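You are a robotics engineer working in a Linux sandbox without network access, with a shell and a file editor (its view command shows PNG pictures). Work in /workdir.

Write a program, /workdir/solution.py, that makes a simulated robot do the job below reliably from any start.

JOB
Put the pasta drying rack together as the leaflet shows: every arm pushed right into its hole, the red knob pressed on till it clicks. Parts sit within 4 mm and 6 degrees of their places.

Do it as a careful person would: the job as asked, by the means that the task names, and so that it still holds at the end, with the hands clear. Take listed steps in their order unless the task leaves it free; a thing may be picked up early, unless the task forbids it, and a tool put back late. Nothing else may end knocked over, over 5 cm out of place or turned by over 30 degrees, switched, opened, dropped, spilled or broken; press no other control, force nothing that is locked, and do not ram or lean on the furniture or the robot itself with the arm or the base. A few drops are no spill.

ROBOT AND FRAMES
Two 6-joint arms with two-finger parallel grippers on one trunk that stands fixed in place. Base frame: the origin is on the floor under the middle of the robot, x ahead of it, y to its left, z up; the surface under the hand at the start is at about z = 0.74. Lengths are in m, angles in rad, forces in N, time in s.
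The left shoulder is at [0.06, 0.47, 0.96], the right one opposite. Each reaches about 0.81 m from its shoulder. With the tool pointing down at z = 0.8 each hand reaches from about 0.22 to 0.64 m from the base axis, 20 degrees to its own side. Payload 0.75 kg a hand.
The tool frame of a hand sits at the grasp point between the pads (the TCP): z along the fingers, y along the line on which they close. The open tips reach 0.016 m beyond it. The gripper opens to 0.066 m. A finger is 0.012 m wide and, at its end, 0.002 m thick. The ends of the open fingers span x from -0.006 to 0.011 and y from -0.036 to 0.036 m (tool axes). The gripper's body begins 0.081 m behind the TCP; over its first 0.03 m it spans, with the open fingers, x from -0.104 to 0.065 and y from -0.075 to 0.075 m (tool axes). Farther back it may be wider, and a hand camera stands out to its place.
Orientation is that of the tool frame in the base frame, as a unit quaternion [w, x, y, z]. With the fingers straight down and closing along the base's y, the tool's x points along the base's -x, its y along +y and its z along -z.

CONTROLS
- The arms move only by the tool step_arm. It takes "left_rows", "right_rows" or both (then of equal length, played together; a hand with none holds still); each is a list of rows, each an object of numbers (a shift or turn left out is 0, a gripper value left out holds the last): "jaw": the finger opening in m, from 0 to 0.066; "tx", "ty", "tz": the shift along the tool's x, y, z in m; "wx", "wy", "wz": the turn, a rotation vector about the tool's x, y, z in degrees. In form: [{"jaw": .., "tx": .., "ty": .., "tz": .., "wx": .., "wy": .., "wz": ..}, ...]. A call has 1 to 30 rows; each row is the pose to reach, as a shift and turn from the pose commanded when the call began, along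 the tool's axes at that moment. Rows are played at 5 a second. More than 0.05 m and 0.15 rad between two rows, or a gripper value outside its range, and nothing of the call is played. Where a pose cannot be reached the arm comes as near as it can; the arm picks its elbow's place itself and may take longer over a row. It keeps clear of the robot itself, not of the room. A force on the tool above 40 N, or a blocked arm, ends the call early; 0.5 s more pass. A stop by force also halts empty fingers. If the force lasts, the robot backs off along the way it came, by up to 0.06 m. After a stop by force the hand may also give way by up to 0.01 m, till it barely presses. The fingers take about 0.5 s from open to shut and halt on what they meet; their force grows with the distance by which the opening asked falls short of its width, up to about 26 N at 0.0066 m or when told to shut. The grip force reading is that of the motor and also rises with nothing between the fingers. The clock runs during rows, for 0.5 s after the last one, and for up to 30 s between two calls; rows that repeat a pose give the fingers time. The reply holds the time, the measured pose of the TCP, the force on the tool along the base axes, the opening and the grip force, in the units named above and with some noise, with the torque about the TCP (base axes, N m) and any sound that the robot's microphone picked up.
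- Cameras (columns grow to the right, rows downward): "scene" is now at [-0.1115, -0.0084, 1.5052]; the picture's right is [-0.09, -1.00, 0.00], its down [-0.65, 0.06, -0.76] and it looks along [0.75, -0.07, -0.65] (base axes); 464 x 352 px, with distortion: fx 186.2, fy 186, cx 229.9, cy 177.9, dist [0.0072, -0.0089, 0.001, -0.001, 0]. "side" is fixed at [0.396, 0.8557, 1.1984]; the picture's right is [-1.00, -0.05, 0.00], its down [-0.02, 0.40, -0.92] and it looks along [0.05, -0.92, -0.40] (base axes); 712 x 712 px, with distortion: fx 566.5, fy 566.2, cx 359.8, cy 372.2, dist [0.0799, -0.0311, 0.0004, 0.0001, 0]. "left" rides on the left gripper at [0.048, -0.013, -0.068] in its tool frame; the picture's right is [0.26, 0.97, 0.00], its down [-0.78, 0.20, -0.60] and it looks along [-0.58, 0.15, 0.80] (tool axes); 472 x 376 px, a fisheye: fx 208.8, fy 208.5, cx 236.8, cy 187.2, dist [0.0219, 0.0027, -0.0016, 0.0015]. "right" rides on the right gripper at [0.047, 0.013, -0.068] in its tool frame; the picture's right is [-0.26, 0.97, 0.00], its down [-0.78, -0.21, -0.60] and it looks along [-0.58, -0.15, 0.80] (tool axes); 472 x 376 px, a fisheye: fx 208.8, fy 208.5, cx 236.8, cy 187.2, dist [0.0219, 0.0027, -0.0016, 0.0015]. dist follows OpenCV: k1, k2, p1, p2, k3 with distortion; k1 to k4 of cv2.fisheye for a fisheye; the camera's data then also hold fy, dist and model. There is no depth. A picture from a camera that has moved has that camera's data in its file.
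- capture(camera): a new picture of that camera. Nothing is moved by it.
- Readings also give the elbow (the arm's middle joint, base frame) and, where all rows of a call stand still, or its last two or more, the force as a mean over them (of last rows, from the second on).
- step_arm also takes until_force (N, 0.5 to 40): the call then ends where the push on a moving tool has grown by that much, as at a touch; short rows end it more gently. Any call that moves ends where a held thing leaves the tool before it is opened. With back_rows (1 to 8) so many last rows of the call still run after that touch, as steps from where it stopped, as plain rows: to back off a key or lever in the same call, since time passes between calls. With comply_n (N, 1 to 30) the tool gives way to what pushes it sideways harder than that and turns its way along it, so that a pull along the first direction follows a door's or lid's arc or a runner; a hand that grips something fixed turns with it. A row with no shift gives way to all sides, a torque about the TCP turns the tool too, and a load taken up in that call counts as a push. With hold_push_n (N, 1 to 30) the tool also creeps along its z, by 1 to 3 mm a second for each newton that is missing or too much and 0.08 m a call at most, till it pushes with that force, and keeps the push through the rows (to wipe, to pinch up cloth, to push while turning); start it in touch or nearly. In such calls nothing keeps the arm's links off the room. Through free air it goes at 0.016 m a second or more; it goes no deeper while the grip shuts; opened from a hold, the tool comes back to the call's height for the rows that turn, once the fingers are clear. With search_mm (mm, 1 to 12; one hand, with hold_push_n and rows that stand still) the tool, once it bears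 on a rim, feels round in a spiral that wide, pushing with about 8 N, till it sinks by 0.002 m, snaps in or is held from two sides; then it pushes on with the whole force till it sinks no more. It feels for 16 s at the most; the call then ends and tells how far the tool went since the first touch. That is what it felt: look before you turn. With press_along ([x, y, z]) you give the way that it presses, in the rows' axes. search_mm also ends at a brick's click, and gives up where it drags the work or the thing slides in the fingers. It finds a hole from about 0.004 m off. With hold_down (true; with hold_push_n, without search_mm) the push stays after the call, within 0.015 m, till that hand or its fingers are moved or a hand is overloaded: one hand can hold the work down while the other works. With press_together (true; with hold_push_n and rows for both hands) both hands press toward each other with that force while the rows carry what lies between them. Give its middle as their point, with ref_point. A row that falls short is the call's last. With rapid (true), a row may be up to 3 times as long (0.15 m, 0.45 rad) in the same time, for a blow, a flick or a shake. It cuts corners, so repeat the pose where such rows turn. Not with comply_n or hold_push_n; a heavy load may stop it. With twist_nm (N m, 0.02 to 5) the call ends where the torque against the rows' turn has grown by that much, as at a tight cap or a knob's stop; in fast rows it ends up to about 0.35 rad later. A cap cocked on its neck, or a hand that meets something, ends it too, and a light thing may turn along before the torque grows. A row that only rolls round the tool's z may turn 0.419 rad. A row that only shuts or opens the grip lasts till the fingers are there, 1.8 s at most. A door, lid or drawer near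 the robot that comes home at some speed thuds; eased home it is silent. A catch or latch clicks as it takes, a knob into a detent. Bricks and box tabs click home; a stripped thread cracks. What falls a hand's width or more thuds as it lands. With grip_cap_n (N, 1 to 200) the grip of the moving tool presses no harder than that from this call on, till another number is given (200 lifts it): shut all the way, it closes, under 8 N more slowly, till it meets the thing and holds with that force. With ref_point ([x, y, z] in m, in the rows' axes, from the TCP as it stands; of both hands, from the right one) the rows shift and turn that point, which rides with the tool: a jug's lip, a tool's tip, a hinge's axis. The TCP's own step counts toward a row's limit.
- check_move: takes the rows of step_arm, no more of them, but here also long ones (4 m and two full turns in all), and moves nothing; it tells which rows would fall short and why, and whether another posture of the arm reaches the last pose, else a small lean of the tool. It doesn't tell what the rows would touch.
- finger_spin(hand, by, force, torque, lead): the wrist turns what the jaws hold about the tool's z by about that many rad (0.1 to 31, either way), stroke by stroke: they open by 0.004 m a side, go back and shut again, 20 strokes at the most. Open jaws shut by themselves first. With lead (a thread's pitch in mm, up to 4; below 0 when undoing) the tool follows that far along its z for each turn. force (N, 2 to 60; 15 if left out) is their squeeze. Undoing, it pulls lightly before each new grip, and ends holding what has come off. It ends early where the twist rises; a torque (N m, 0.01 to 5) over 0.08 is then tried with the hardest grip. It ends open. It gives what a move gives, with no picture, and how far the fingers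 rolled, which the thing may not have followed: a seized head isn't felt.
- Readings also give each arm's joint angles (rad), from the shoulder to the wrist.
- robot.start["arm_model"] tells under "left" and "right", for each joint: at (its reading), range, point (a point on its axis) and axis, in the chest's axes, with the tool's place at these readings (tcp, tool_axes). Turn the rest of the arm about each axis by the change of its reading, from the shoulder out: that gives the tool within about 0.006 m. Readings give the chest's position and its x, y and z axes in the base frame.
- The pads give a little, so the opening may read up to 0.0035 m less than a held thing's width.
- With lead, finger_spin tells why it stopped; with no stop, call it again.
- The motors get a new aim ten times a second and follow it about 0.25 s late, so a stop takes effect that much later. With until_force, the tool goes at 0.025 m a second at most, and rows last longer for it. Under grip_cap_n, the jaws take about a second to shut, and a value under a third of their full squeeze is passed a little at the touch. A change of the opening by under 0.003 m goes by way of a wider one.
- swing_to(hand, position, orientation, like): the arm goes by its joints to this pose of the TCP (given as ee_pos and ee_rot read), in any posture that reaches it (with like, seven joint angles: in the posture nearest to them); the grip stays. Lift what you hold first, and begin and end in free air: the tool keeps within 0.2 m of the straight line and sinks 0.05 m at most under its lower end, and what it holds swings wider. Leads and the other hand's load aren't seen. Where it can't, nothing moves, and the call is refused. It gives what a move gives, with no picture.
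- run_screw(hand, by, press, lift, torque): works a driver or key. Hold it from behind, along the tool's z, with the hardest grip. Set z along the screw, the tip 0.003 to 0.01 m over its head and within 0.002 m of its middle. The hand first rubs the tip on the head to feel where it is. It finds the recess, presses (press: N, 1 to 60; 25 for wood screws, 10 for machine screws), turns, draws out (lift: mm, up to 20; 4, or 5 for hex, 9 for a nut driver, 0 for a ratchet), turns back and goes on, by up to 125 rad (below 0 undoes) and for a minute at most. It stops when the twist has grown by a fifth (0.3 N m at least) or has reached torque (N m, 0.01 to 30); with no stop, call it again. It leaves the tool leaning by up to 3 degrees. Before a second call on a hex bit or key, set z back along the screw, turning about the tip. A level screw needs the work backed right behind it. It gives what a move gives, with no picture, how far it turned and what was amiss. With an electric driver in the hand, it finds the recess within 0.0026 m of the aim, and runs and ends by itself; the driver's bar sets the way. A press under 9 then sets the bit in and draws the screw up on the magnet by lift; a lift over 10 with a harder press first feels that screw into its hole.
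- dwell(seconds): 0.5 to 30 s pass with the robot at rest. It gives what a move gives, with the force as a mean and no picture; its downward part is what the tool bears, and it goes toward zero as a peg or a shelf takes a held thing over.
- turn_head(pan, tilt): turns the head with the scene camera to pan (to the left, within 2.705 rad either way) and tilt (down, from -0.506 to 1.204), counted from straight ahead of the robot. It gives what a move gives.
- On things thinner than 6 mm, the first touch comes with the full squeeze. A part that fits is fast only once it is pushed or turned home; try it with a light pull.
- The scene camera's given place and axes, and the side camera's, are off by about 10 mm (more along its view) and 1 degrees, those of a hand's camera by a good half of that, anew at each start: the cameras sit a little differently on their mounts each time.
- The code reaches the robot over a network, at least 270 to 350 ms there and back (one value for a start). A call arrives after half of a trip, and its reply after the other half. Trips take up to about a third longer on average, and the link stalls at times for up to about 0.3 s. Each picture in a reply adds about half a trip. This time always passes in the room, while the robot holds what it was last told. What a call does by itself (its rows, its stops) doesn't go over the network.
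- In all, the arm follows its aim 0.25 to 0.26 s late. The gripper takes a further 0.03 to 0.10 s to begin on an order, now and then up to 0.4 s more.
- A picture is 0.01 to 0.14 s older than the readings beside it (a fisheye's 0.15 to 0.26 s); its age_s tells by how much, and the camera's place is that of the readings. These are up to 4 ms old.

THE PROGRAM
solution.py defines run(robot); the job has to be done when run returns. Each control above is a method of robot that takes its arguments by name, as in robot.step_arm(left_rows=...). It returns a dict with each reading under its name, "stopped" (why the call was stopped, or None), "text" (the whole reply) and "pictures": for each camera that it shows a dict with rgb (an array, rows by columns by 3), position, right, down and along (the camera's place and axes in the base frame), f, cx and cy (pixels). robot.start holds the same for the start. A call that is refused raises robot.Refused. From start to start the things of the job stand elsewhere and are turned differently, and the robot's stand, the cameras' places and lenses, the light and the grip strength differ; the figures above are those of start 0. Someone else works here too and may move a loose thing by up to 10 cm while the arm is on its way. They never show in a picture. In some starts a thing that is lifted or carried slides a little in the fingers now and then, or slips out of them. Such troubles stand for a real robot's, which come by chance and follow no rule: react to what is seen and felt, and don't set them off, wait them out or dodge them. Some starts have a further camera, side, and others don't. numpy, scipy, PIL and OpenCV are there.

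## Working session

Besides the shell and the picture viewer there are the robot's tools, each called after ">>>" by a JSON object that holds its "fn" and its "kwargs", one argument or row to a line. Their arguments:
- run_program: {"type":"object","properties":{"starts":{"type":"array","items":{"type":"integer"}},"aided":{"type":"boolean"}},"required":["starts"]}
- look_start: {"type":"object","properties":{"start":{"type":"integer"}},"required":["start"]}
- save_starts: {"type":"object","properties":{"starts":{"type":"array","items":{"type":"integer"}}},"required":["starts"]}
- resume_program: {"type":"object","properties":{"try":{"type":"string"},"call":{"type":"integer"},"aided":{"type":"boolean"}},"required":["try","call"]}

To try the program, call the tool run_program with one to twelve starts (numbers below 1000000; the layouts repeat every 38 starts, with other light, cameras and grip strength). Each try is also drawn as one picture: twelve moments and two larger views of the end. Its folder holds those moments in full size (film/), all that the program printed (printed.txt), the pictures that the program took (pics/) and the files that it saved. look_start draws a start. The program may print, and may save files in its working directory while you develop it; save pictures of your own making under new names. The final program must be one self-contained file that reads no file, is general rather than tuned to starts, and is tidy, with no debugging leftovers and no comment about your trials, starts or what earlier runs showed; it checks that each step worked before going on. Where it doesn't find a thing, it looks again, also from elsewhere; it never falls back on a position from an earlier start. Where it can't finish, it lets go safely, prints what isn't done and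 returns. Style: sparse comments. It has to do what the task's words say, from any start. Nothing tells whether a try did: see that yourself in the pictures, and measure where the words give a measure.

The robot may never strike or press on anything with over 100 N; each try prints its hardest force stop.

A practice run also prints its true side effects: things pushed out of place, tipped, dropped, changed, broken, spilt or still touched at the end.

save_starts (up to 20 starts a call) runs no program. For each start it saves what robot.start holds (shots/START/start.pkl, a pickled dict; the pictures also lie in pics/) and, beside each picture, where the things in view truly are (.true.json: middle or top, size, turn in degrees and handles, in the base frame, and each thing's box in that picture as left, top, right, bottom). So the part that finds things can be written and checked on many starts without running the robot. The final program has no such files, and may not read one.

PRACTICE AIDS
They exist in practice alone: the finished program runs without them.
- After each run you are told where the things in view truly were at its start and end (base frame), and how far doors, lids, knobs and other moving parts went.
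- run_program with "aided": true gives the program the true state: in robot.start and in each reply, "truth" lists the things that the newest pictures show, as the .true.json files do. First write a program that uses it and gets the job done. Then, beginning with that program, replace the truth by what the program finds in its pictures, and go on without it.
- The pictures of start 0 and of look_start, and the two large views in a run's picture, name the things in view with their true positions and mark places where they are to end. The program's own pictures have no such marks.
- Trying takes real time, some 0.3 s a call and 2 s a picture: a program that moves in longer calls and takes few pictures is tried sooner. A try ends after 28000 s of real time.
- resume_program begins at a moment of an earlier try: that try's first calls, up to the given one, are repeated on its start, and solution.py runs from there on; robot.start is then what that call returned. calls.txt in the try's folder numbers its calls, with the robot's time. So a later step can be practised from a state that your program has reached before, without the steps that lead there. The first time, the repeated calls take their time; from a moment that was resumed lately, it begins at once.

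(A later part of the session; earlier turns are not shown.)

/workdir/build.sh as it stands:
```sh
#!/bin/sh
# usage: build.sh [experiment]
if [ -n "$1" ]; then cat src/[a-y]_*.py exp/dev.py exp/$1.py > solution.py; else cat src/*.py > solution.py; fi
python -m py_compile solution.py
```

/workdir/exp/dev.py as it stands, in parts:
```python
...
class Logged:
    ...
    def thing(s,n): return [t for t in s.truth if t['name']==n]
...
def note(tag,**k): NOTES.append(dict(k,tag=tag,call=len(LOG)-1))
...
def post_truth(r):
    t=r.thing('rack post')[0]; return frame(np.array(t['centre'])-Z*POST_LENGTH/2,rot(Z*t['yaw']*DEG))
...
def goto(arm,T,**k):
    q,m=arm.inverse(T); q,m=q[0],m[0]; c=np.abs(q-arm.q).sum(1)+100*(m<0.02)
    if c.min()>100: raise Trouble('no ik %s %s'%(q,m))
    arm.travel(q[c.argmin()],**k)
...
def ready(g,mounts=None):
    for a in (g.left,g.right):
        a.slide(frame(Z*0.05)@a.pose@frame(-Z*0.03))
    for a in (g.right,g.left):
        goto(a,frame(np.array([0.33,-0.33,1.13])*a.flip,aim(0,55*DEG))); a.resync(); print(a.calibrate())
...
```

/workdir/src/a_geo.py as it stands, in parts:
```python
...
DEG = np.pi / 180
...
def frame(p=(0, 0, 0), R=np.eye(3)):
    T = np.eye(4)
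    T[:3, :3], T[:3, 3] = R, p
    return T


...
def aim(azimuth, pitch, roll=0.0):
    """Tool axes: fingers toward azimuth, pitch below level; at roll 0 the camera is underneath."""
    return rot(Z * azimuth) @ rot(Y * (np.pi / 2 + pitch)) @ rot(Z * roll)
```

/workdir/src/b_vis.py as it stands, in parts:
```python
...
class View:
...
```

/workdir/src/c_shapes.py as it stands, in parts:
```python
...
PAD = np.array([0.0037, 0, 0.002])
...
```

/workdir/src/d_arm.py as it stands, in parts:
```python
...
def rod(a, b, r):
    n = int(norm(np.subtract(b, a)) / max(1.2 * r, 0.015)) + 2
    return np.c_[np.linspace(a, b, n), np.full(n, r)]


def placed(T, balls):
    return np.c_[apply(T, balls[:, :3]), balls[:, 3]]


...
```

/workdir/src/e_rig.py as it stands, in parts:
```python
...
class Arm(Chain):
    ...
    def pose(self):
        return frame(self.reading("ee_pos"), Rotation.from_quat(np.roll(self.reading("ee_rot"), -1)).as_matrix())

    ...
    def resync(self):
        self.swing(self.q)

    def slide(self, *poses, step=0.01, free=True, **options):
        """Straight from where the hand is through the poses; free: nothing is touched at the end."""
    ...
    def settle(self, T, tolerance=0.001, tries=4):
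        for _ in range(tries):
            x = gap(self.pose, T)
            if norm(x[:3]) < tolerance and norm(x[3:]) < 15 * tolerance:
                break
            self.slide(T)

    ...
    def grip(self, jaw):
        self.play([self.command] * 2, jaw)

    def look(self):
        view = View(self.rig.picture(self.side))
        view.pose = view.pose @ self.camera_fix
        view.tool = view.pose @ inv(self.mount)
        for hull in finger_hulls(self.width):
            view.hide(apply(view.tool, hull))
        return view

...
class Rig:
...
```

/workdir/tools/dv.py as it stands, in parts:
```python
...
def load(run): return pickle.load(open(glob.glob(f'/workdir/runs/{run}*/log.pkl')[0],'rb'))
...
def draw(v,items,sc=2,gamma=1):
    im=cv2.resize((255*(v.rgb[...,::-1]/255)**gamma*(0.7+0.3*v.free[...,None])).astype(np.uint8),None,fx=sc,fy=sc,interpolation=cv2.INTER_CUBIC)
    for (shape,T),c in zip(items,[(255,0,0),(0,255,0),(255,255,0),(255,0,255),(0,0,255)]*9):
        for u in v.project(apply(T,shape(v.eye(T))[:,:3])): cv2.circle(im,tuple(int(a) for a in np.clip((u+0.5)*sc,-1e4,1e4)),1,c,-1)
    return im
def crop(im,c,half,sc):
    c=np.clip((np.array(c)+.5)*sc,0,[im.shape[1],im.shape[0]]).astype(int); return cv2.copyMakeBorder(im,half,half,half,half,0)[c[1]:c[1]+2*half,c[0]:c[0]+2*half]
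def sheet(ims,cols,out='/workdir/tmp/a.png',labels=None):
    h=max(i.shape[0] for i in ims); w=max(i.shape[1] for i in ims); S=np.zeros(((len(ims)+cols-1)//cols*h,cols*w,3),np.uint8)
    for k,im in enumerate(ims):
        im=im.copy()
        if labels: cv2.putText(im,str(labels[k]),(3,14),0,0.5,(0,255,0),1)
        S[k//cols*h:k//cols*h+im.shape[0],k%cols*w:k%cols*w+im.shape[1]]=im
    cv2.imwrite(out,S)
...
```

```bash
cd /workdir; for f in e10 e15 e19; do echo "## $f"; cat exp/$f.py; done; echo; cat tools/dv.py tools/cam.py tools/tab.py; cat tmp/g7.py
```

```text
## e10
def main(r):
    g=Rig(r); L,R=g.left,g.right
    P=post_truth(r); F=foot_truth(r)
    g.bodies['post']=placed(P,rod(Z*.02,Z*.23,.021))
    goto(R,frame([0.33,-0.3,1.1],aim(0,55*DEG))); goto(L,frame([0.33,0.33,1.13],aim(0,55*DEG)))
    print(L.calibrate(),R.calibrate(),L.mount[:3,3],R.mount[:3,3])
    turnby=wrap(heading(F[:3,0])-heading(P[:3,0]),np.pi/2); az=-42*DEG-turnby/2
    G=frame(P[:3,3]+Z*0.2,aim(az,55*DEG))@frame(-PAD); inhand=inv(G)@P
    goto(L,G@frame([0,0,-0.07]))
    for back in (0.04,0.0):
        v=L.look(); f=v.search(post_shape,P,spread(0.008,0.04,v.eye(P)))[0]; note('post',T=f.pose,cam=v.pose); print('post',f.share,mm(gap(P,f.pose))); P=f.pose
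        G=P@inv(inhand); L.slide(G@frame([0,0,-back])); print(mm(gap(L.pose,G@frame([0,0,-back]))))
    L.settle(G,0.0015); L.grip(0.045); L.grip(0.0); print('width',L.width)
    del g.bodies['post']
    L.slide(frame(Z*0.07)@L.pose)
    goto(R,frame(F[:3,3]+[-0.045,-0.07,0.06],aim(57*DEG,58*DEG)))
    v=R.look(); f=v.search(foot_shape,F,spread(0.008,0.04,v.eye(F)))[0]; note('foot',T=f.pose,cam=v.pose); print('foot',f.share,mm(gap(F,f.pose))); F0=F; F=f.pose
    k=int(np.round((heading(P[:3,0])+turnby-heading(F[:3,0]))/(np.pi/2)))%4; F=F@QUARTERS[k]; F0=F0@QUARTERS[k]
    goto(L,F0@frame(Z*0.03)@inv(inhand),ignore=('arm',))
    def see(guess,wide):
        v=R.look(); f=v.search(post_shape,guess,spread(0.008,0.04,Z*.1))[0] if wide else v.refine(post_shape,guess,spread(0.003,0.02,Z*.1),(6,4,3,2,2))
        note('post',T=f.pose,cam=v.pose); print(len(LOG)-1,'see %.2f'%f.share,mm(gap(F,f.pose)),'truth',mm(gap(F0,post_truth(r))),r.thing('rack post')[0]['tilt'],L.reading('wrist_force')); return f.pose
    S=see(L.pose@inhand,True)
    def move(S,goal,**k):
        old=L.pose; L.slide(old@inhand@inv(S)@goal@inv(inhand),**k); return see(S@inv(inhand)@inv(old)@L.pose@inhand,False)
    for att in range(4):
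        for i in range(8):
            S=move(S,F@frame(Z*0.003)); x=gap(F,S)
            if norm(x[:2])<0.0008 and norm(x[3:])<0.015: break
        S=move(S,F@frame(Z*-0.008),free=False,step=0.004)
        if gap(F,S)[2]<-0.002: break
    for z in (-0.02,-0.025,-0.03,-0.04):
        S=move(S,F@frame(Z*z),free=False,step=0.004)
    L.slide(L.pose,free=False); L.grip(OPEN); see(S,False)
    L.slide(L.pose@frame(-Z*0.06)); L.look()
## e15
def main(r):
    g=Rig(r); L,R=g.left,g.right
    ready(g)
    P0=post_truth(r); F=foot_truth(r)
    g.bodies['post']=placed(P0,rod(Z*.02,Z*.23,.021))
    i,k,oaz=3,1,20
    inhand=pick_dowel(g,r,L,k); L.load=placed(inhand,rod(-Z*.07,Z*.07,.007)); P=P0; rho=0
    H=P0@HOLES[i]; tipof=inhand@frame(Z*DOWEL_HALF)@turn(-Z*rho*DEG)
    L.travel(L.inverse(H@frame(-Z*0.035)@inv(tipof))[0][0,0])
    c=apply(H,-Z*0.025); goto(R,frame(c,aim(oaz*DEG,35*DEG))@frame([0,0,-0.065]))
    ds=lambda e:dowel_shape(e,0,0.01); sh=lambda e:post_shape(e,0,False)
    def see(wide=False):
        nonlocal P
        v=R.look(); p=v.search(sh,P,spread(0.008,0.04,Z*0.15))[0]; P=p.pose; snap(R,v,'post',P)
        D=P@inv(P0)@L.pose@tipof@frame(-Z*DOWEL_HALF)
        f=v.search(ds,D,spread([0.006,0.006,0.01],[0.05,0.05,0.01],Z*.075),4000)[0] if wide else v.refine(ds,D,spread(0.002,[0.02,0.02,0.01],Z*.075))
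        snap(R,v,'held',f.pose); rel=inv(P@HOLES[i])@f.pose@frame(Z*DOWEL_HALF)
        print(len(LOG)-1,'%.2f %.2f'%(p.share,f.share),'seen',mm(gap(np.eye(4),rel))[:5],'read',mm(gap(H,L.pose@tipof))[:5],L.reading('wrist_force'),[(t['centre'],t['yaw']) for t in r.truth if t['name']=='rack post' or t['name']=='drying arm' and t['centre'][2]>.8])
        return inv(L.pose)@H@rel
    tipof=see(True); L.slide(H@frame(-Z*0.018)@inv(tipof)); tipof=see(); 
    def nudge(x,gain=0.8):
        e=apply(H,x)-(L.pose@tipof)[:3,3]; L.play([frame(e*gain)@L.command]); print('   ',mm(gap(H,L.pose@tipof))[:3])
    for _ in range(2):
        nudge([0,0,-0.012]); tipof=blend(tipof,see(),0.5)
    for s in (-0.008,-0.005,-0.002,0.002,0.006): nudge([0,0,s])
    see()
    for s in range(7):
        L.play([frame(H[:3,2]*0.005)@L.command]); see()
    r.capture(camera='side'); L.look(); L.slide(L.pose,free=False); L.grip(0.03); L.slide(L.pose@frame(-Z*0.05)); L.look(); see()
## e19
K=np.array([60,265,227,78,50,10.4])
def jac(C,q,p):
    Ts=C.forward(np.vstack([q,q+np.eye(6)*1e-5])); P=Ts[:,:3,:3]@p+Ts[:,:3,3]
    return (P[1:]-P[0]).T/1e-5
def main(r):
    g=Rig(r); L,R=g.left,g.right; L.resync(); R.resync(); r.capture(camera='left')
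    def report(tag,cam='left'):
        r.capture(camera=cam); t=[t for t in r.thing('drying arm') if t['centre'][2]>.8][0]; p=r.thing('rack post')[0]; f=r.thing('rack foot')[0]
        ax=np.array(p['centre'])+(np.array(p['centre'])-f['centre'])*0.27; rad=norm((t['centre']-ax)[:2])
        print(tag,'depth %.1f'%(1000*(0.095-rad)),L.reading('wrist_force'),t['centre'],t['yaw'],p['centre'],p['yaw'],p['tilt'],f['centre'],f['yaw'])
    P=post_truth(r); Rh=aim(20*DEG,60*DEG); top=frame(apply(P,Z*POST_LENGTH),Rh)@frame([-0.009,0,-0.016])
    R.slide(frame(Z*0.05)@R.pose@frame(-Z*0.01)); R.slide(frame(Z*0.03)@top,jaw=0.0); R.slide(frame(Z*0.004)@top)
    g.call('step_arm',right_rows=[{}]*12,hold_push_n=18,hold_down=True,press_along=(R.command[:3,:3].T@-Z).tolist())
    H=P@HOLES[3]; d=H[:3,2]; T0=L.pose; q0=L.exact_q(); off=L.trace([L.command],q0)[0]-q0; tip=apply(inv(T0),H[:3,3])
    for F in (0,4,8,12,16,0,-4,-4):
        L.play([L.forward(q0+off+jac(L,q0,tip).T@(d*F)/K)]); report(F)
    L.play([L.forward(q0+off+jac(L,q0,tip).T@(d*5)/K)]); L.slide(L.pose,free=False); L.grip(0.03); L.slide(L.pose@frame(-Z*0.07)); report('released')
    R.resync(); R.slide(frame(Z*0.04)@R.pose,jaw=OPEN); L.slide(frame([-0.03,0.15,0.05])@L.pose); report('free','right')
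    for stroke in range(2):
        P=post_truth(r); G=frame(P[:3,3]+Z*0.232,aim(15*DEG,45*DEG))@frame(-PAD)
        R.slide(frame(Z*0.05)@G); R.slide(G); R.settle(G,0.0015); R.grip(0.045); R.grip(0.0); print('width',R.width); report('gripped','right')
        C=frame(P[:3,3]); G=R.pose
        R.slide(*[C@turn(Z*a*DEG)@inv(C)@G for a in np.arange(3,76,3)],step=0.01,free=False); report('turned','right')
        R.slide(R.pose,free=False); R.grip(OPEN); R.slide(frame(Z*0.05)@R.pose); report('let go','right')

import sys,glob,pickle,json,time
sys.path.insert(0,'/workdir/tools')
for f in sorted(glob.glob('/workdir/src/[a-y]_*.py')): exec(compile(open(f).read(),f,'exec'))
np.set_printoptions(precision=4, suppress=True, linewidth=170)
import cam
def q2R(q): return Rotation.from_quat([q[1],q[2],q[3],q[0]]).as_matrix()
def tool(o,h): return frame(o[h+'_ee_pos'],q2R(o[h+'_ee_rot']))
def load(run): return pickle.load(open(glob.glob(f'/workdir/runs/{run}*/log.pkl')[0],'rb'))
def shots(L,c):
    last=None
    for i,l in enumerate(L):
        n,o=l[0],l[2]
        if 'left_ee_pos' in o: last=o
        if n=='capture' and c in o['pictures']: yield i,o['pictures'][c],last,o.get('truth')
def draw(v,items,sc=2,gamma=1):
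    im=cv2.resize((255*(v.rgb[...,::-1]/255)**gamma*(0.7+0.3*v.free[...,None])).astype(np.uint8),None,fx=sc,fy=sc,interpolation=cv2.INTER_CUBIC)
    for (shape,T),c in zip(items,[(255,0,0),(0,255,0),(255,255,0),(255,0,255),(0,0,255)]*9):
        for u in v.project(apply(T,shape(v.eye(T))[:,:3])): cv2.circle(im,tuple(int(a) for a in np.clip((u+0.5)*sc,-1e4,1e4)),1,c,-1)
    return im
def crop(im,c,half,sc):
    c=np.clip((np.array(c)+.5)*sc,0,[im.shape[1],im.shape[0]]).astype(int); return cv2.copyMakeBorder(im,half,half,half,half,0)[c[1]:c[1]+2*half,c[0]:c[0]+2*half]
def sheet(ims,cols,out='/workdir/tmp/a.png',labels=None):
    h=max(i.shape[0] for i in ims); w=max(i.shape[1] for i in ims); S=np.zeros(((len(ims)+cols-1)//cols*h,cols*w,3),np.uint8)
    for k,im in enumerate(ims):
        im=im.copy()
        if labels: cv2.putText(im,str(labels[k]),(3,14),0,0.5,(0,255,0),1)
        S[k//cols*h:k//cols*h+im.shape[0],k%cols*w:k%cols*w+im.shape[1]]=im
    cv2.imwrite(out,S)
def bundle(items,mk,g0,gs,iters=6,scale=None,reaches=(2,2)):
    # items: [view,T,cov,prior,arg]; mk(g,arg)->shape ; shared parameters g
    g=np.array(g0,float); gs=np.array(gs,float); n=len(g)
    for it in range(iters):
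        Hs=np.diag(gs**-2.); bs=(g0-g)/gs**2; sh=[]
        for I in items:
            v,T,cov,prior,arg=I; f=v.refine(mk(g,arg),T,cov,reaches,prior); I[1]=T=f.pose; sh.append(f.share); eye=v.eye(T)
            E=mk(g,arg)(eye); uv,nr,pol,J=v.linearise(T,E); off,w,seen=v.probe(uv,nr,pol,2); w=w/(1+(off/0.7)**2)**2
            try: Jg=np.stack([((mk(g+np.eye(n)[i]*1e-6,arg)(eye)[:,:3]-E[:,:3])*J[:,:3]).sum(1)/1e-6 for i in range(n)],1)
            except ValueError: continue
            A=np.c_[Jg,J]; H=A.T@(A*w[:,None]); b=A.T@(w*off); H[n:,n:]+=inv(cov)*.5; b[n:]+=inv(cov)*.5@gap(T,prior)
            K=H[:n,n:]@inv(H[n:,n:]); Hs+=H[:n,:n]-K@H[n:,:n]; bs+=b[:n]-K@b[n:]
        g=g+np.linalg.solve(Hs,bs); print(it,'share %.3f'%np.mean(sh),(g*(1000 if scale is None else np.array(scale))).round(2))
    print('sd',(np.sqrt(np.diag(inv(Hs)))*0.3*(1000 if scale is None else np.array(scale))).round(2))
    return g
def notes(run): return pickle.load(open(glob.glob(f'/workdir/runs/{run}*/notes.pkl')[0],'rb'))
def noteview(L,n):
    c=[k for k in L[n['call']][2]['pictures']][0]; v=View(L[n['call']][2]['pictures'][c],n.get('cam'))
    if 'tool' in n:
        for hull in finger_hulls(n['width']): v.hide(apply(n['tool'],hull))
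    return v
def commands(L,upto):
    cmd={s:tool(L[0][2],s) for s in ('left','right')}
    for n,k,o in L[:upto+1]:
        if n=='swing_to': cmd[k['hand']]=frame(k['position'],q2R(k['orientation']))
        for s in cmd:
            if n=='step_arm' and s+'_rows' in k:
                x=k[s+'_rows'][-1]; cmd[s]=cmd[s]@twist(np.array([x.get(a,0) for a in ('tx','ty','tz','wx','wy','wz')])*np.repeat([1,DEG],3))
    return cmd
import numpy as np,cv2,json,glob,pickle
from scipy.spatial.transform import Rotation as Rot
np.set_printoptions(precision=4, suppress=True, linewidth=170)
def camR(p):
    R=np.c_[p['right'],p['down'],p['along']]; u,_,v=np.linalg.svd(R); return u@v
def projc(p,X):
    X=np.asarray(X,float); d=np.asarray(p['dist'])
    x,y,z=X[...,0],X[...,1],X[...,2]
    if p['model']=='fisheye':
        r=np.hypot(x,y)+1e-12; t=np.arctan2(r,z); t2=t*t
        s=t*(1+t2*(d[0]+t2*(d[1]+t2*(d[2]+t2*d[3]))))/r
        u,v=x*s,y*s
    else:
        x,y=x/z,y/z; r2=x*x+y*y; k=1+r2*(d[0]+r2*(d[1]+r2*d[4]))
        u=x*k+2*d[2]*x*y+d[3]*(r2+2*x*x); v=y*k+d[2]*(r2+2*y*y)+2*d[3]*x*y
    return np.stack([p['f']*u+p['cx'],p['fy']*v+p['cy']],-1)
def proj(p,X): return projc(p,(np.asarray(X)-p['position'])@camR(p))
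def sample(im,uv):
    uv=uv.astype(np.float32); return cv2.remap(im,uv[...,0],uv[...,1],cv2.INTER_LINEAR)
def start(s): return pickle.load(open(f'/workdir/shots/{s}/start.pkl','rb'))
def truth(s):
    th={}
    for f in glob.glob(f'/workdir/shots/{s}/pics/*.true.json'):
        for t in json.load(open(f))['things']: th[(t['name'],tuple(t['centre']))]=t
    return [t for k,t in sorted(th.items())]
def get(th,n): return [t for t in th if t['name']==n]
import json,glob,pickle,os
for s in range(40):
    th={}
    if not os.path.exists(f'shots/{s}'): continue
    for f in glob.glob(f'shots/{s}/pics/*.true.json'):
        for t in json.load(open(f))['things']:
            th[(t['name'],tuple(t['centre']))]=t
    d=pickle.load(open(f'shots/{s}/start.pkl','rb'))
    g=lambda n:[t for k,t in sorted(th.items()) if k[0]==n]
    o=f"{s:2d} {'S' if 'side' in d['pictures'] else '-'} "
    for n in ['rack foot','rack post','top knob','drying board']:
        for t in g(n):
            o+=f"{n.split()[1]} {t['centre'][0]:.3f},{t['centre'][1]:.3f},{t['centre'][2]:.3f} y{t['yaw']:.0f} "+(f"sz{t['size']} " if n!='drying board' else '')
    a=g('drying arm')
    o+=f" arms {len(a)} {set(tuple(t['size']) for t in a)}"
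    o+=str(set(k[0] for k in th)-{'rack foot','rack post','top knob','drying board','drying arm'} or '')
    print(o.replace('0.','.'))
exec(open('/workdir/tools/dv.py').read())
run=sys.argv[1]; L=load(run); N=notes(run); calls=sorted(set(n['call'] for n in N if n['tag']=='held'))[int(sys.argv[2]):int(sys.argv[3])]
ims=[]
for c in calls:
    ns=[n for n in N if n['call']==c]; v=noteview(L,ns[0])
    P=[n['T'] for n in ns if n['tag']=='post'][0]; D=[n['T'] for n in ns if n['tag']=='held'][0]
    im=draw(v,[(lambda e:post_shape(e,0,False),P),(lambda e:dowel_shape(e,0,0.01),D)],3)
    ims.append(crop(im,v.project(apply(D,Z*.075)),220,3))
sheet(ims,4,labels=calls)
```

```bash
cd /workdir; python tools/tab.py; ls shots/0 shots/0/pics; cat shots/0/pics/*scene.true.json | head -c 3500
```

```text
 0 S foot .412,.001,.753 y110 sz[.16, .16, .026] post .695,.236,.862 y-60 sz[.04, .04, .245] knob .615,-.248,.773 y112 sz[.035, .035, .043] board .518,.276,.756 y-99 board .535,-.291,.754 y-64  arms 8 {(.15, .012, .012)}
 1 S foot .599,-.067,.753 y26 sz[.16, .16, .026] post .580,.300,.874 y-107 sz[.04, .04, .245] knob .650,-.320,.761 y125 sz[.035, .035, .043] board .452,.219,.756 y-71 board .475,-.370,.754 y-90  arms 8 {(.15, .012, .012)}
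 2 S foot .388,.034,.753 y-103 sz[.16, .16, .026] post .661,.045,.862 y81 sz[.04, .04, .245] knob .658,-.237,.761 y89 sz[.035, .035, .043] board .441,.318,.756 y-86 board .467,-.250,.754 y-87  arms 8 {(.15, .012, .012)}
 3 S foot .547,.104,.753 y2 sz[.16, .16, .026] post .427,.226,.862 y-167 sz[.04, .04, .245] knob .730,-.298,.773 y30 sz[.035, .035, .043] board .595,.316,.756 y-87 board .603,-.265,.754 y-93  arms 8 {(.15, .012, .012)}
 4 S foot .451,.028,.753 y-68 sz[.16, .16, .026] post .609,.153,.862 y158 sz[.04, .04, .245] knob .626,-.320,.773 y14 sz[.035, .035, .043] board .528,-.246,.754 y-113 board .537,.308,.756 y-88  arms 8 {(.15, .012, .012)}
 5 S foot .555,-.079,.753 y-137 sz[.16, .16, .026] post .646,.076,.862 y-164 sz[.04, .04, .245] knob .605,-.394,.773 y122 sz[.035, .035, .043] board .451,.225,.756 y-89 board .458,-.364,.754 y-84  arms 8 {(.15, .012, .012)}
 6 S foot .511,.115,.753 y180 sz[.16, .16, .026] post .638,.080,.862 y-158 sz[.04, .04, .245] knob .618,-.183,.773 y30 sz[.035, .035, .043] board .525,-.210,.754 y-107 board .525,.374,.756 y-91  arms 8 {(.15, .012, .012)}
 7 S foot .442,.156,.753 y104 sz[.16, .16, .026] post .658,.297,.862 y164 sz[.04, .04, .245] knob .611,-.184,.773 y107 sz[.035, .035, .043] board .463,-.192,.754 y-85 board .467,.380,.756 y-90  arms 8 {(.15, .012, .012)}
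 8 S foot .473,.133,.753 y-92 sz[.16, .16, .026] post .649,.117,.862 y-18 sz[.04, .04, .245] knob .640,-.178,.773 y-103 sz[.035, .035, .043] board .477,.369,.756 y-87 board .501,-.210,.754 y-91  arms 8 {(.15, .012, .012)}
 9 S foot .558,.087,.753 y136 sz[.16, .16, .026] post .444,.302,.862 y-50 sz[.04, .04, .245] knob .636,-.175,.773 y-118 sz[.035, .035, .043] board .475,.430,.756 y-90 board .487,-.169,.754 y-92  arms 8 {(.15, .012, .012)}
10 S foot .380,-.052,.753 y130 sz[.16, .16, .026] post .602,.087,.862 y-59 sz[.04, .04, .245] knob .517,-.327,.773 y-56 sz[.035, .035, .043] board .401,-.308,.754 y-101 board .411,.259,.756 y-93  arms 8 {(.15, .012, .012)}
11 S foot .468,.079,.753 y-148 sz[.16, .16, .026] post .631,.348,.874 y-92 sz[.04, .04, .245] knob .571,-.167,.773 y67 sz[.035, .035, .043] board .450,-.240,.754 y-68 board .480,.315,.756 y-94  arms 8 {(.15, .012, .012)}
12 S foot .521,-.049,.753 y-148 sz[.16, .16, .026] post .321,.152,.862 y-175 sz[.04, .04, .245] knob .510,-.308,.773 y-61 sz[.035, .035, .043] board .425,-.320,.754 y-90 board .425,.280,.756 y-90  arms 8 {(.15, .012, .012)}
13 S foot .393,-.024,.753 y-31 sz[.16, .16, .026] post .665,.286,.862 y45 sz[.04, .04, .245] knob .579,-.309,.773 y151 sz[.035, .035, .043] board .449,.326,.756 y-99 board .457,-.256,.754 y-93  arms 8 {(.15, .012, .012)}
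14 S foot .485,.095,.753 y-169 sz[.16, .16, .026] post .626,.096,.862 y-144 sz[.04, .04, .245] knob .576,-.239,.773 y-103 sz[.035, .035, .043] board .482,-.257,.754 y-114 board .490,.323,.756 y-89  arms 8 {(.15, .012, .012)}
15 S foot .479,.022,.753 y157 sz[.16, .16, .026] post .612,.259,.862 y71 sz[.04, .04, .245] knob .521,-.386,.773 y158 sz[.035, .035, .043] board .404,-.297,.754 y-103 board .408,.265,.756 y-89  arms 8 {(.15, .012, .012)}
16 S foot .571,.067,.753 y-16 sz[.16, .16, .026] post .365,.076,.862 y-67 sz[.04, .04, .245] knob .657,-.296,.761 y121 sz[.035, .035, .043] board .461,-.254,.754 y-92 board .477,.317,.756 y-97  arms 8 {(.15, .012, .012)}
17 S foot .488,.038,.753 y69 sz[.16, .16, .026] post .328,.193,.862 y-165 sz[.04, .04, .245] knob .530,-.225,.773 y-118 sz[.035, .035, .043] board .404,.355,.756 y-82 board .425,-.212,.754 y-92  arms 8 {(.15, .012, .012)}
18 S foot .407,.098,.753 y-53 sz[.16, .16, .026] post .301,.302,.862 y31 sz[.04, .04, .245] knob .614,-.175,.773 y-35 sz[.035, .035, .043] board .475,.430,.756 y-90 board .479,-.166,.754 y-81  arms 8 {(.15, .012, .012)}
19 S foot .369,.049,.753 y-135 sz[.16, .16, .026] post .612,.345,.862 y-55 sz[.04, .04, .245] knob .600,-.281,.761 y13 sz[.035, .035, .043] board .418,.307,.756 y-90 board .423,-.248,.754 y-92  arms 8 {(.15, .012, .012)}
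20 S foot .411,-.084,.753 y-13 sz[.16, .16, .026] post .529,.305,.874 y-81 sz[.04, .04, .245] knob .631,-.310,.773 y-115 sz[.035, .035, .043] board .471,.215,.756 y-76  arms 8 {(.15, .012, .012)}
21 S foot .490,.041,.753 y132 sz[.16, .16, .026] post .778,.252,.862 y8 sz[.04, .04, .245] knob .739,-.270,.761 y-88 sz[.035, .035, .043] board .566,.319,.756 y-85 board .575,-.270,.754 y-90  arms 8 {(.15, .012, .012)}
22 S foot .502,-.023,.753 y-55 sz[.16, .16, .026] post .492,.182,.862 y127 sz[.04, .04, .245] knob .617,-.266,.773 y28 sz[.035, .035, .043] board .456,.327,.756 y-87 board .475,-.270,.754 y-90  arms 8 {(.15, .012, .012)}
23 S foot .415,-.066,.753 y38 sz[.16, .16, .026] post .656,-.019,.862 y-149 sz[.04, .04, .245] knob .591,-.293,.773 y-100 sz[.035, .035, .043] board .437,.222,.756 y-85  arms 8 {(.15, .012, .012)}
24 S foot .463,-.111,.753 y108 sz[.16, .16, .026] post .318,.054,.862 y103 sz[.04, .04, .245] knob .611,-.363,.761 y-164 sz[.035, .035, .043] board .425,-.370,.754 y-90 board .444,.207,.756 y-96  arms 8 {(.15, .012, .012)}
25 S foot .589,.064,.753 y-166 sz[.16, .16, .026] post .309,.078,.862 y120 sz[.04, .04, .245] knob .707,-.278,.758 y-84 sz[.035, .035, .043] board .461,-.310,.754 y-96 board .484,.280,.756 y-88  arms 8 {(.15, .012, .012)}
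26 S foot .479,.072,.753 y-61 sz[.16, .16, .026] post .306,.171,.862 y121 sz[.04, .04, .245] knob .621,-.190,.761 y121 sz[.035, .035, .043] board .449,-.243,.754 y-92 board .464,.320,.756 y-93  arms 8 {(.15, .012, .012)}
27 S foot .479,.056,.753 y-96 sz[.16, .16, .026] post .661,.163,.862 y86 sz[.04, .04, .245] knob .595,-.385,.773 y179 sz[.035, .035, .043] board .437,.277,.756 y-82 board .449,-.310,.754 y-97  arms 8 {(.15, .012, .012)}
28 S foot .530,-.040,.753 y92 sz[.16, .16, .026] post .456,.124,.862 y-46 sz[.04, .04, .245] knob .555,-.375,.773 y158 sz[.035, .035, .043] board .407,.273,.756 y-89  arms 8 {(.15, .012, .012)}
29 S foot .399,-.036,.753 y67 sz[.16, .16, .026] post .273,.133,.862 y-137 sz[.04, .04, .245] knob .554,-.260,.773 y-56 sz[.035, .035, .043] board .425,-.320,.754 y-90 board .434,.277,.756 y-89  arms 8 {(.15, .012, .012)}
30 S foot .433,.023,.753 y-39 sz[.16, .16, .026] post .514,.197,.862 y94 sz[.04, .04, .245] knob .623,-.289,.773 y30 sz[.035, .035, .043] board .475,.330,.756 y-90 board .498,-.262,.754 y-97  arms 8 {(.15, .012, .012)}
31 S foot .359,.084,.753 y66 sz[.16, .16, .026] post .541,.228,.862 y101 sz[.04, .04, .245] knob .545,-.197,.773 y-114 sz[.035, .035, .043] board .401,-.216,.754 y-93 board .422,.373,.756 y-86  arms 8 {(.15, .012, .012)}
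32 S foot .411,-.027,.753 y94 sz[.16, .16, .026] post .446,.202,.862 y54 sz[.04, .04, .245] knob .554,-.338,.773 y177 sz[.035, .035, .043] board .425,-.270,.754 y-90 board .425,.330,.756 y-90  arms 8 {(.15, .012, .012)}
33 S foot .534,-.107,.753 y-36 sz[.16, .16, .026] post .645,.060,.862 y-87 sz[.04, .04, .245] knob .614,-.296,.773 y-18 sz[.035, .035, .043] board .449,.215,.756 y-83 board .465,-.361,.754 y-90  arms 8 {(.15, .012, .012)}
34 S foot .547,.029,.753 y177 sz[.16, .16, .026] post .325,.338,.862 y131 sz[.04, .04, .245] knob .597,-.406,.773 y172 sz[.035, .035, .043] board .513,-.304,.754 y-111 board .525,.280,.756 y-90  arms 8 {(.15, .012, .012)}
35 S foot .468,-.082,.753 y-112 sz[.16, .16, .026] post .285,.245,.862 y-53 sz[.04, .04, .245] knob .675,-.311,.761 y167 sz[.035, .035, .043] board .488,.219,.756 y-86  arms 8 {(.15, .012, .012)}
36 S foot .463,.039,.753 y64 sz[.16, .16, .026] post .514,.187,.862 y-2 sz[.04, .04, .245] knob .603,-.257,.773 y158 sz[.035, .035, .043] board .425,.380,.756 y-90 board .457,-.197,.754 y-96  arms 8 {(.15, .012, .012)}
37 S foot .556,-.019,.753 y146 sz[.16, .16, .026] post .771,.147,.862 y-28 sz[.04, .04, .245] knob .717,-.209,.773 y139 sz[.035, .035, .043] board .571,.323,.756 y-78 board .589,-.264,.754 y-94  arms 8 {(.15, .012, .012)}
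38 S foot .412,.001,.753 y110 sz[.16, .16, .026] post .695,.236,.862 y-60 sz[.04, .04, .245] knob .615,-.248,.773 y112 sz[.035, .035, .043] board .518,.276,.756 y-99 board .535,-.291,.754 y-64  arms 8 {(.15, .012, .012)}
39 S foot .599,-.067,.753 y26 sz[.16, .16, .026] post .580,.300,.874 y-107 sz[.04, .04, .245] knob .650,-.320,.761 y125 sz[.035, .035, .043] board .452,.219,.756 y-71 board .475,-.370,.754 y-90  arms 8 {(.15, .012, .012)}
shots/0:
pics
start.pkl

shots/0/pics:
000_left.json
000_left.png
000_left.true.json
000_right.json
000_right.png
000_right.true.json
000_scene.json
000_scene.png
000_scene.true.json
000_side.json
000_side.png
000_side.true.json
{"time_s": 0.0, "things": [{"name": "rack foot", "centre": [0.412, 0.001, 0.753], "size": [0.16, 0.16, 0.026], "yaw": 110.0, "tilt": 0, "foot_top_z": [0.74, 0.766], "box": [197, 210, 239, 248]}, {"name": "rack post", "centre": [0.695, 0.236, 0.862], "size": [0.04, 0.04, 0.245], "yaw": -60.0, "tilt": 0, "foot_top_z": [0.74, 0.985], "box": [165, 153, 180, 192]}, {"name": "drying arm", "centre": [0.393, 0.295, 0.77], "size": [0.15, 0.012, 0.012], "yaw": -99.0, "tilt": 11, "foot_top_z": [0.763, 0.777], "box": [136, 229, 169, 234]}, {"name": "drying arm", "centre": [0.424, -0.346, 0.77], "size": [0.15, 0.012, 0.012], "yaw": -64.0, "tilt": 11, "foot_top_z": [0.763, 0.777], "box": [277, 213, 300, 227]}, {"name": "drying arm", "centre": [0.441, 0.288, 0.77], "size": [0.15, 0.012, 0.012], "yaw": -99.0, "tilt": 11, "foot_top_z": [0.763, 0.777], "box": [141, 220, 173, 226]}, {"name": "drying arm", "centre": [0.467, -0.325, 0.77], "size": [0.15, 0.012, 0.012], "yaw": -64.0, "tilt": 11, "foot_top_z": [0.763, 0.777], "box": [270, 206, 294, 219]}, {"name": "drying arm", "centre": [0.488, 0.28, 0.77], "size": [0.15, 0.012, 0.012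], "yaw": -99.0, "tilt": 11, "foot_top_z": [0.763, 0.777], "box": [145, 213, 175, 218]}, {"name": "drying arm", "centre": [0.51, -0.304, 0.77], "size": [0.15, 0.012, 0.012], "yaw": -64.0, "tilt": 11, "foot_top_z": [0.763, 0.777], "box": [264, 201, 287, 212]}, {"name": "drying arm", "centre": [0.535, 0.273, 0.77], "size": [0.15, 0.012, 0.012], "yaw": -99.0, "tilt": 11, "foot_top_z": [0.763, 0.777], "box": [149, 206, 179, 210]}, {"name": "drying arm", "centre": [0.553, -0.283, 0.77], "size": [0.15, 0.012, 0.012], "yaw": -64.0, "tilt": 11, "foot_top_z": [0.763, 0.777], "box": [258, 197, 277, 206]}, {"name": "top knob", "centre": [0.615, -0.248, 0.773], "size": [0.035, 0.035, 0.043], "yaw": 112.0, "tilt": 0, "foot_top_z": [0.752, 0.795]}, {"name": "drying board", "centre": [0.518, 0.276, 0.756], "size": [0.19, 0.31, 0.032], "yaw": -99.0, "tilt": 0, "foot_top_z": [0.74, 0.772], "box": [131, 190, 189, 243]}, {"name": "drying board", "centre": [0.535, -0.291, 0.754], "size": [0.19, 0.31, 0.029], "yaw": -64.0, "tilt": 0, "foot_top_z": [0.74, 0.769], "box": [242, 190, 306, 236]}]}
```

View /workdir/start0/pics/000_side.png

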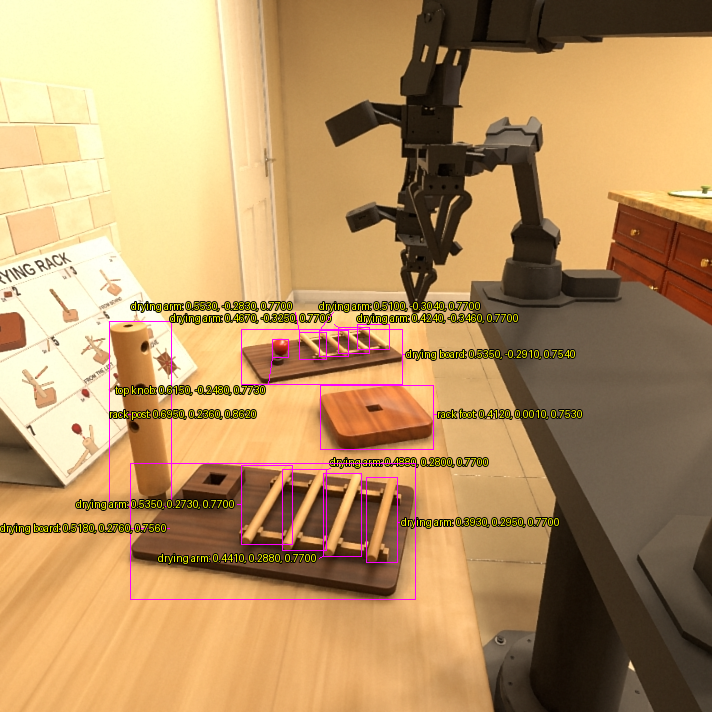

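View /workdir/start0/pics/000_scene.png

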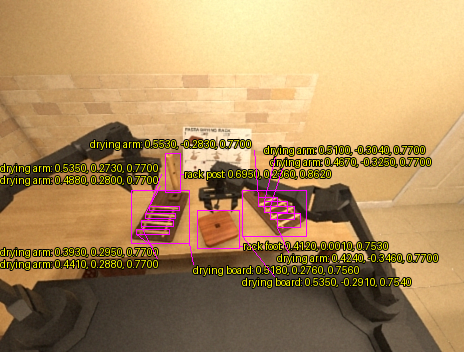

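```bash
cd /workdir; cat > exp/e20.py <<'EOF'
def main(r):
    g=Rig(r); L,R=g.left,g.right
    L.resync(); R.resync()
    ready(g)
    P=post_truth(r); g.bodies['post']=placed(P,rod(Z*.02,Z*.23,.021))
    K=np.array(r.thing('top knob')[0]['centre']); print(r.thing('top knob'))
    for az,pitch,back in ((10,60,0.08),(10,35,0.05),(60,35,0.05)):
        goto(R,frame(K,aim(az*DEG,pitch*DEG))@frame([0,0,-back])); v=R.look(); note('k',cam=v.pose,tool=v.tool,width=R.width)
    G=frame(K+Z*0.006,aim(20*DEG,50*DEG))@frame(-PAD)
    goto(R,G@frame(-Z*0.05)); R.slide(G); R.settle(G); R.look(); R.grip(0.04); R.grip(0); print(R.width); R.look()
    R.slide(frame(Z*0.06)@R.pose); R.look()
    goto(R,frame([0.5,-0.05,1.1],aim(50*DEG,30*DEG)))
    c=R.pose[:3,3]-Z*0.015
    for az,pitch in ((-30,0),(-30,20),(-60,-10)):
        goto(L,frame(c,aim(az*DEG,pitch*DEG,0))@frame([0,0,-0.05]),ignore=('arm',)); v=L.look(); note('k',cam=v.pose,tool=v.tool,width=L.width); print(r.thing('top knob'))
EOF
./build.sh e20
```

```text
(no output)
```

>>> {"fn": "resume_program", "kwargs": {
  "try": "014_start30",
  "call": 49,
  "aided": true
}}

```text
start 30: the program ran to its end; ended at 118 s after 37 calls; force stops 0; side effects: rack knob is still touched; picture: runs/031_start30/film.png
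truly, at the start (base frame, m): rack foot middle [0.433, 0.023, 0.753], turned -39.0 degrees; rack post middle [0.514, 0.197, 0.862], turned 94.0 degrees; drying arm middle [0.349, 0.33, 0.77], turned -90.0 degrees; drying arm middle [0.375, -0.248, 0.77], turned -97.0 degrees; drying arm middle [0.397, 0.33, 0.77], turned -90.0 degrees; drying arm middle [0.423, -0.253, 0.77], turned -97.0 degrees; drying arm middle [0.445, 0.33, 0.77], turned -90.0 degrees; drying arm middle [0.471, -0.259, 0.77], turned -97.0 degrees; drying arm middle [0.493, 0.33, 0.77], turned -90.0 degrees; drying arm middle [0.518, -0.264, 0.77], turned -97.0 degrees; top knob middle [0.623, -0.289, 0.773], turned 30.0 degrees; drying board middle [0.475, 0.33, 0.756], turned -90.0 degrees; drying board middle [0.498, -0.262, 0.754], turned -97.0 degrees
truly, at the end (base frame, m): rack foot middle [0.433, 0.023, 0.753], turned -38.0 degrees; rack post middle [0.433, 0.023, 0.867], turned 52.0 degrees; drying arm middle [0.349, 0.33, 0.77], turned -90.0 degrees; drying arm middle [0.377, -0.247, 0.77], turned -96.0 degrees; drying arm middle [0.397, 0.33, 0.77], turned -90.0 degrees; drying arm middle [0.424, -0.253, 0.77], turned -96.0 degrees; drying arm middle [0.445, 0.33, 0.77], turned -90.0 degrees; drying arm middle [0.472, -0.258, 0.77], turned -96.0 degrees; drying arm middle [0.493, 0.33, 0.77], turned -90.0 degrees; drying arm middle [0.52, -0.263, 0.77], turned -96.0 degrees; top knob middle [0.504, -0.05, 1.094], turned 61.0 degrees; drying board middle [0.5, -0.261, 0.754], turned -96.0 degrees; pasta rack leaflet middle [0.846, 0.006, 0.873], turned -94.0 degrees
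True
True
[{'name': 'top knob', 'centre': [0.623, -0.289, 0.773], 'size': [0.035, 0.035, 0.043], 'yaw': 30.0, 'tilt': 0, 'foot_top_z': [0.752, 0.795]}]
0.0322
[{'name': 'top knob', 'centre': [0.504, -0.05, 1.094], 'size': [0.035, 0.035, 0.043], 'yaw': 61.0, 'tilt': 23, 'foot_top_z': [1.065, 1.124]}]
REFUSED swing_to it found no way there; nothing moved
Traceback (most recent call last):
  File "solution.py", line 672, in call
    reply = getattr(self.robot, name)(**arguments)
  File "solution.py", line 705, in g
    try: o=f(**k)
           ~^^^^^
Refused: it found no way there; nothing moved

During handling of the above exception, another exception occurred:

Traceback (most recent call last):
  File "solution.py", line 714, in run
    try: main(Logged(robot))
         ~~~~^^^^^^^^^^^^^^^
  File "solution.py", line 765, in main
    goto(L,frame(c,aim(az*DEG,pitch*DEG,0))@frame([0,0,-0.05]),ignore=('arm',)); v=L.look(); note('k',cam=v.pose,tool=v.tool,width=L.width); print(r.thing('top knob'))
    ~~~~^^^^^^^^^^^^^^^^^^^^^^^^^^^^^^^^^^^^^^^^^^^^^^^^^^^^^^^^^^^^^^^^^^^^^^^
  File "solution.py", line 726, in goto
    arm.travel(q[c.argmin()],**k)
    ~~~~~~~~~~^^^^^^^^^^^^^^^^^^^
  File "solution.py", line 635, in travel
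    if self.swing(q)["stopped"]:
       ~~~~~~~~~~^^^
  File "solution.py", line 594, in swing
    reply = self.rig.call("swing_to", hand=self.side, position=T[:3, 3].tolist(), like=np.insert(order, 2, 0).tolist(),
  File "solution.py", line 674, in call
    raise Trouble(f"{name} was refused: {refusal}")
<run_path>.Trouble: swing_to was refused: it found no way there; nothing moved
```

```bash
cd /workdir; cat > tmp/v1.py <<'EOF'
exec(open('/workdir/tools/dv.py').read())
run=sys.argv[1]; L=load(run); a,b=int(sys.argv[2]),int(sys.argv[3])
ims=[];lab=[]
for i,l in enumerate(L):
    if l[0]=='capture':
        for c,p in l[2]['pictures'].items(): ims.append(p['rgb'][...,::-1].copy()); lab.append('%d %s'%(i,c))
sheet(ims[a:b],int(sys.argv[4]) if len(sys.argv)>4 else 3,labels=lab[a:b])
EOF
python tmp/v1.py 031 2 11
```

```text
(no output)
```

View /workdir/tmp/a.png

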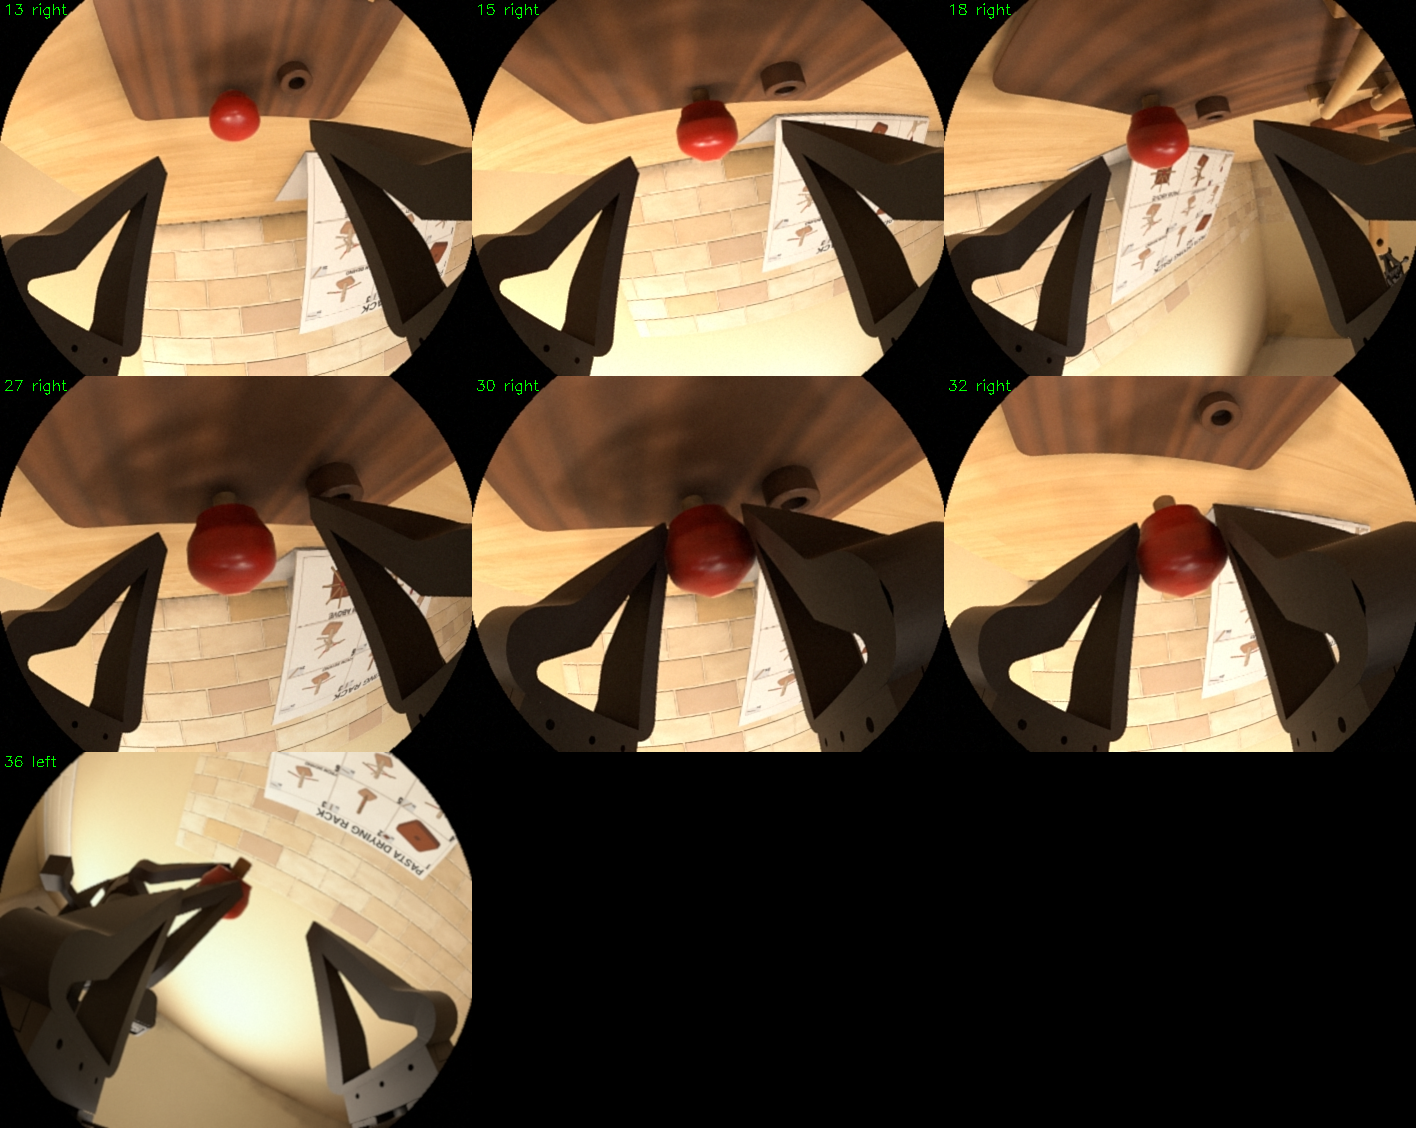

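```bash
cd /workdir; cat > tmp/v2.py <<'EOF'
exec(open('/workdir/tools/dv.py').read())
L=load('031'); ims=[]
for i,c,u in ((15,'right',(235,125)),(18,'right',(215,130)),(27,'right',(232,165)),(32,'right',(238,170)),(36,'left',(228,135)),(13,'right',(235,115))):
    v=View(L[i][2]['pictures'][c]); im=draw(v,[],4,0.6); ims.append(crop(im,u,240,4))
sheet(ims,3)
EOF
python tmp/v2.py
```

```text
(no output)
```

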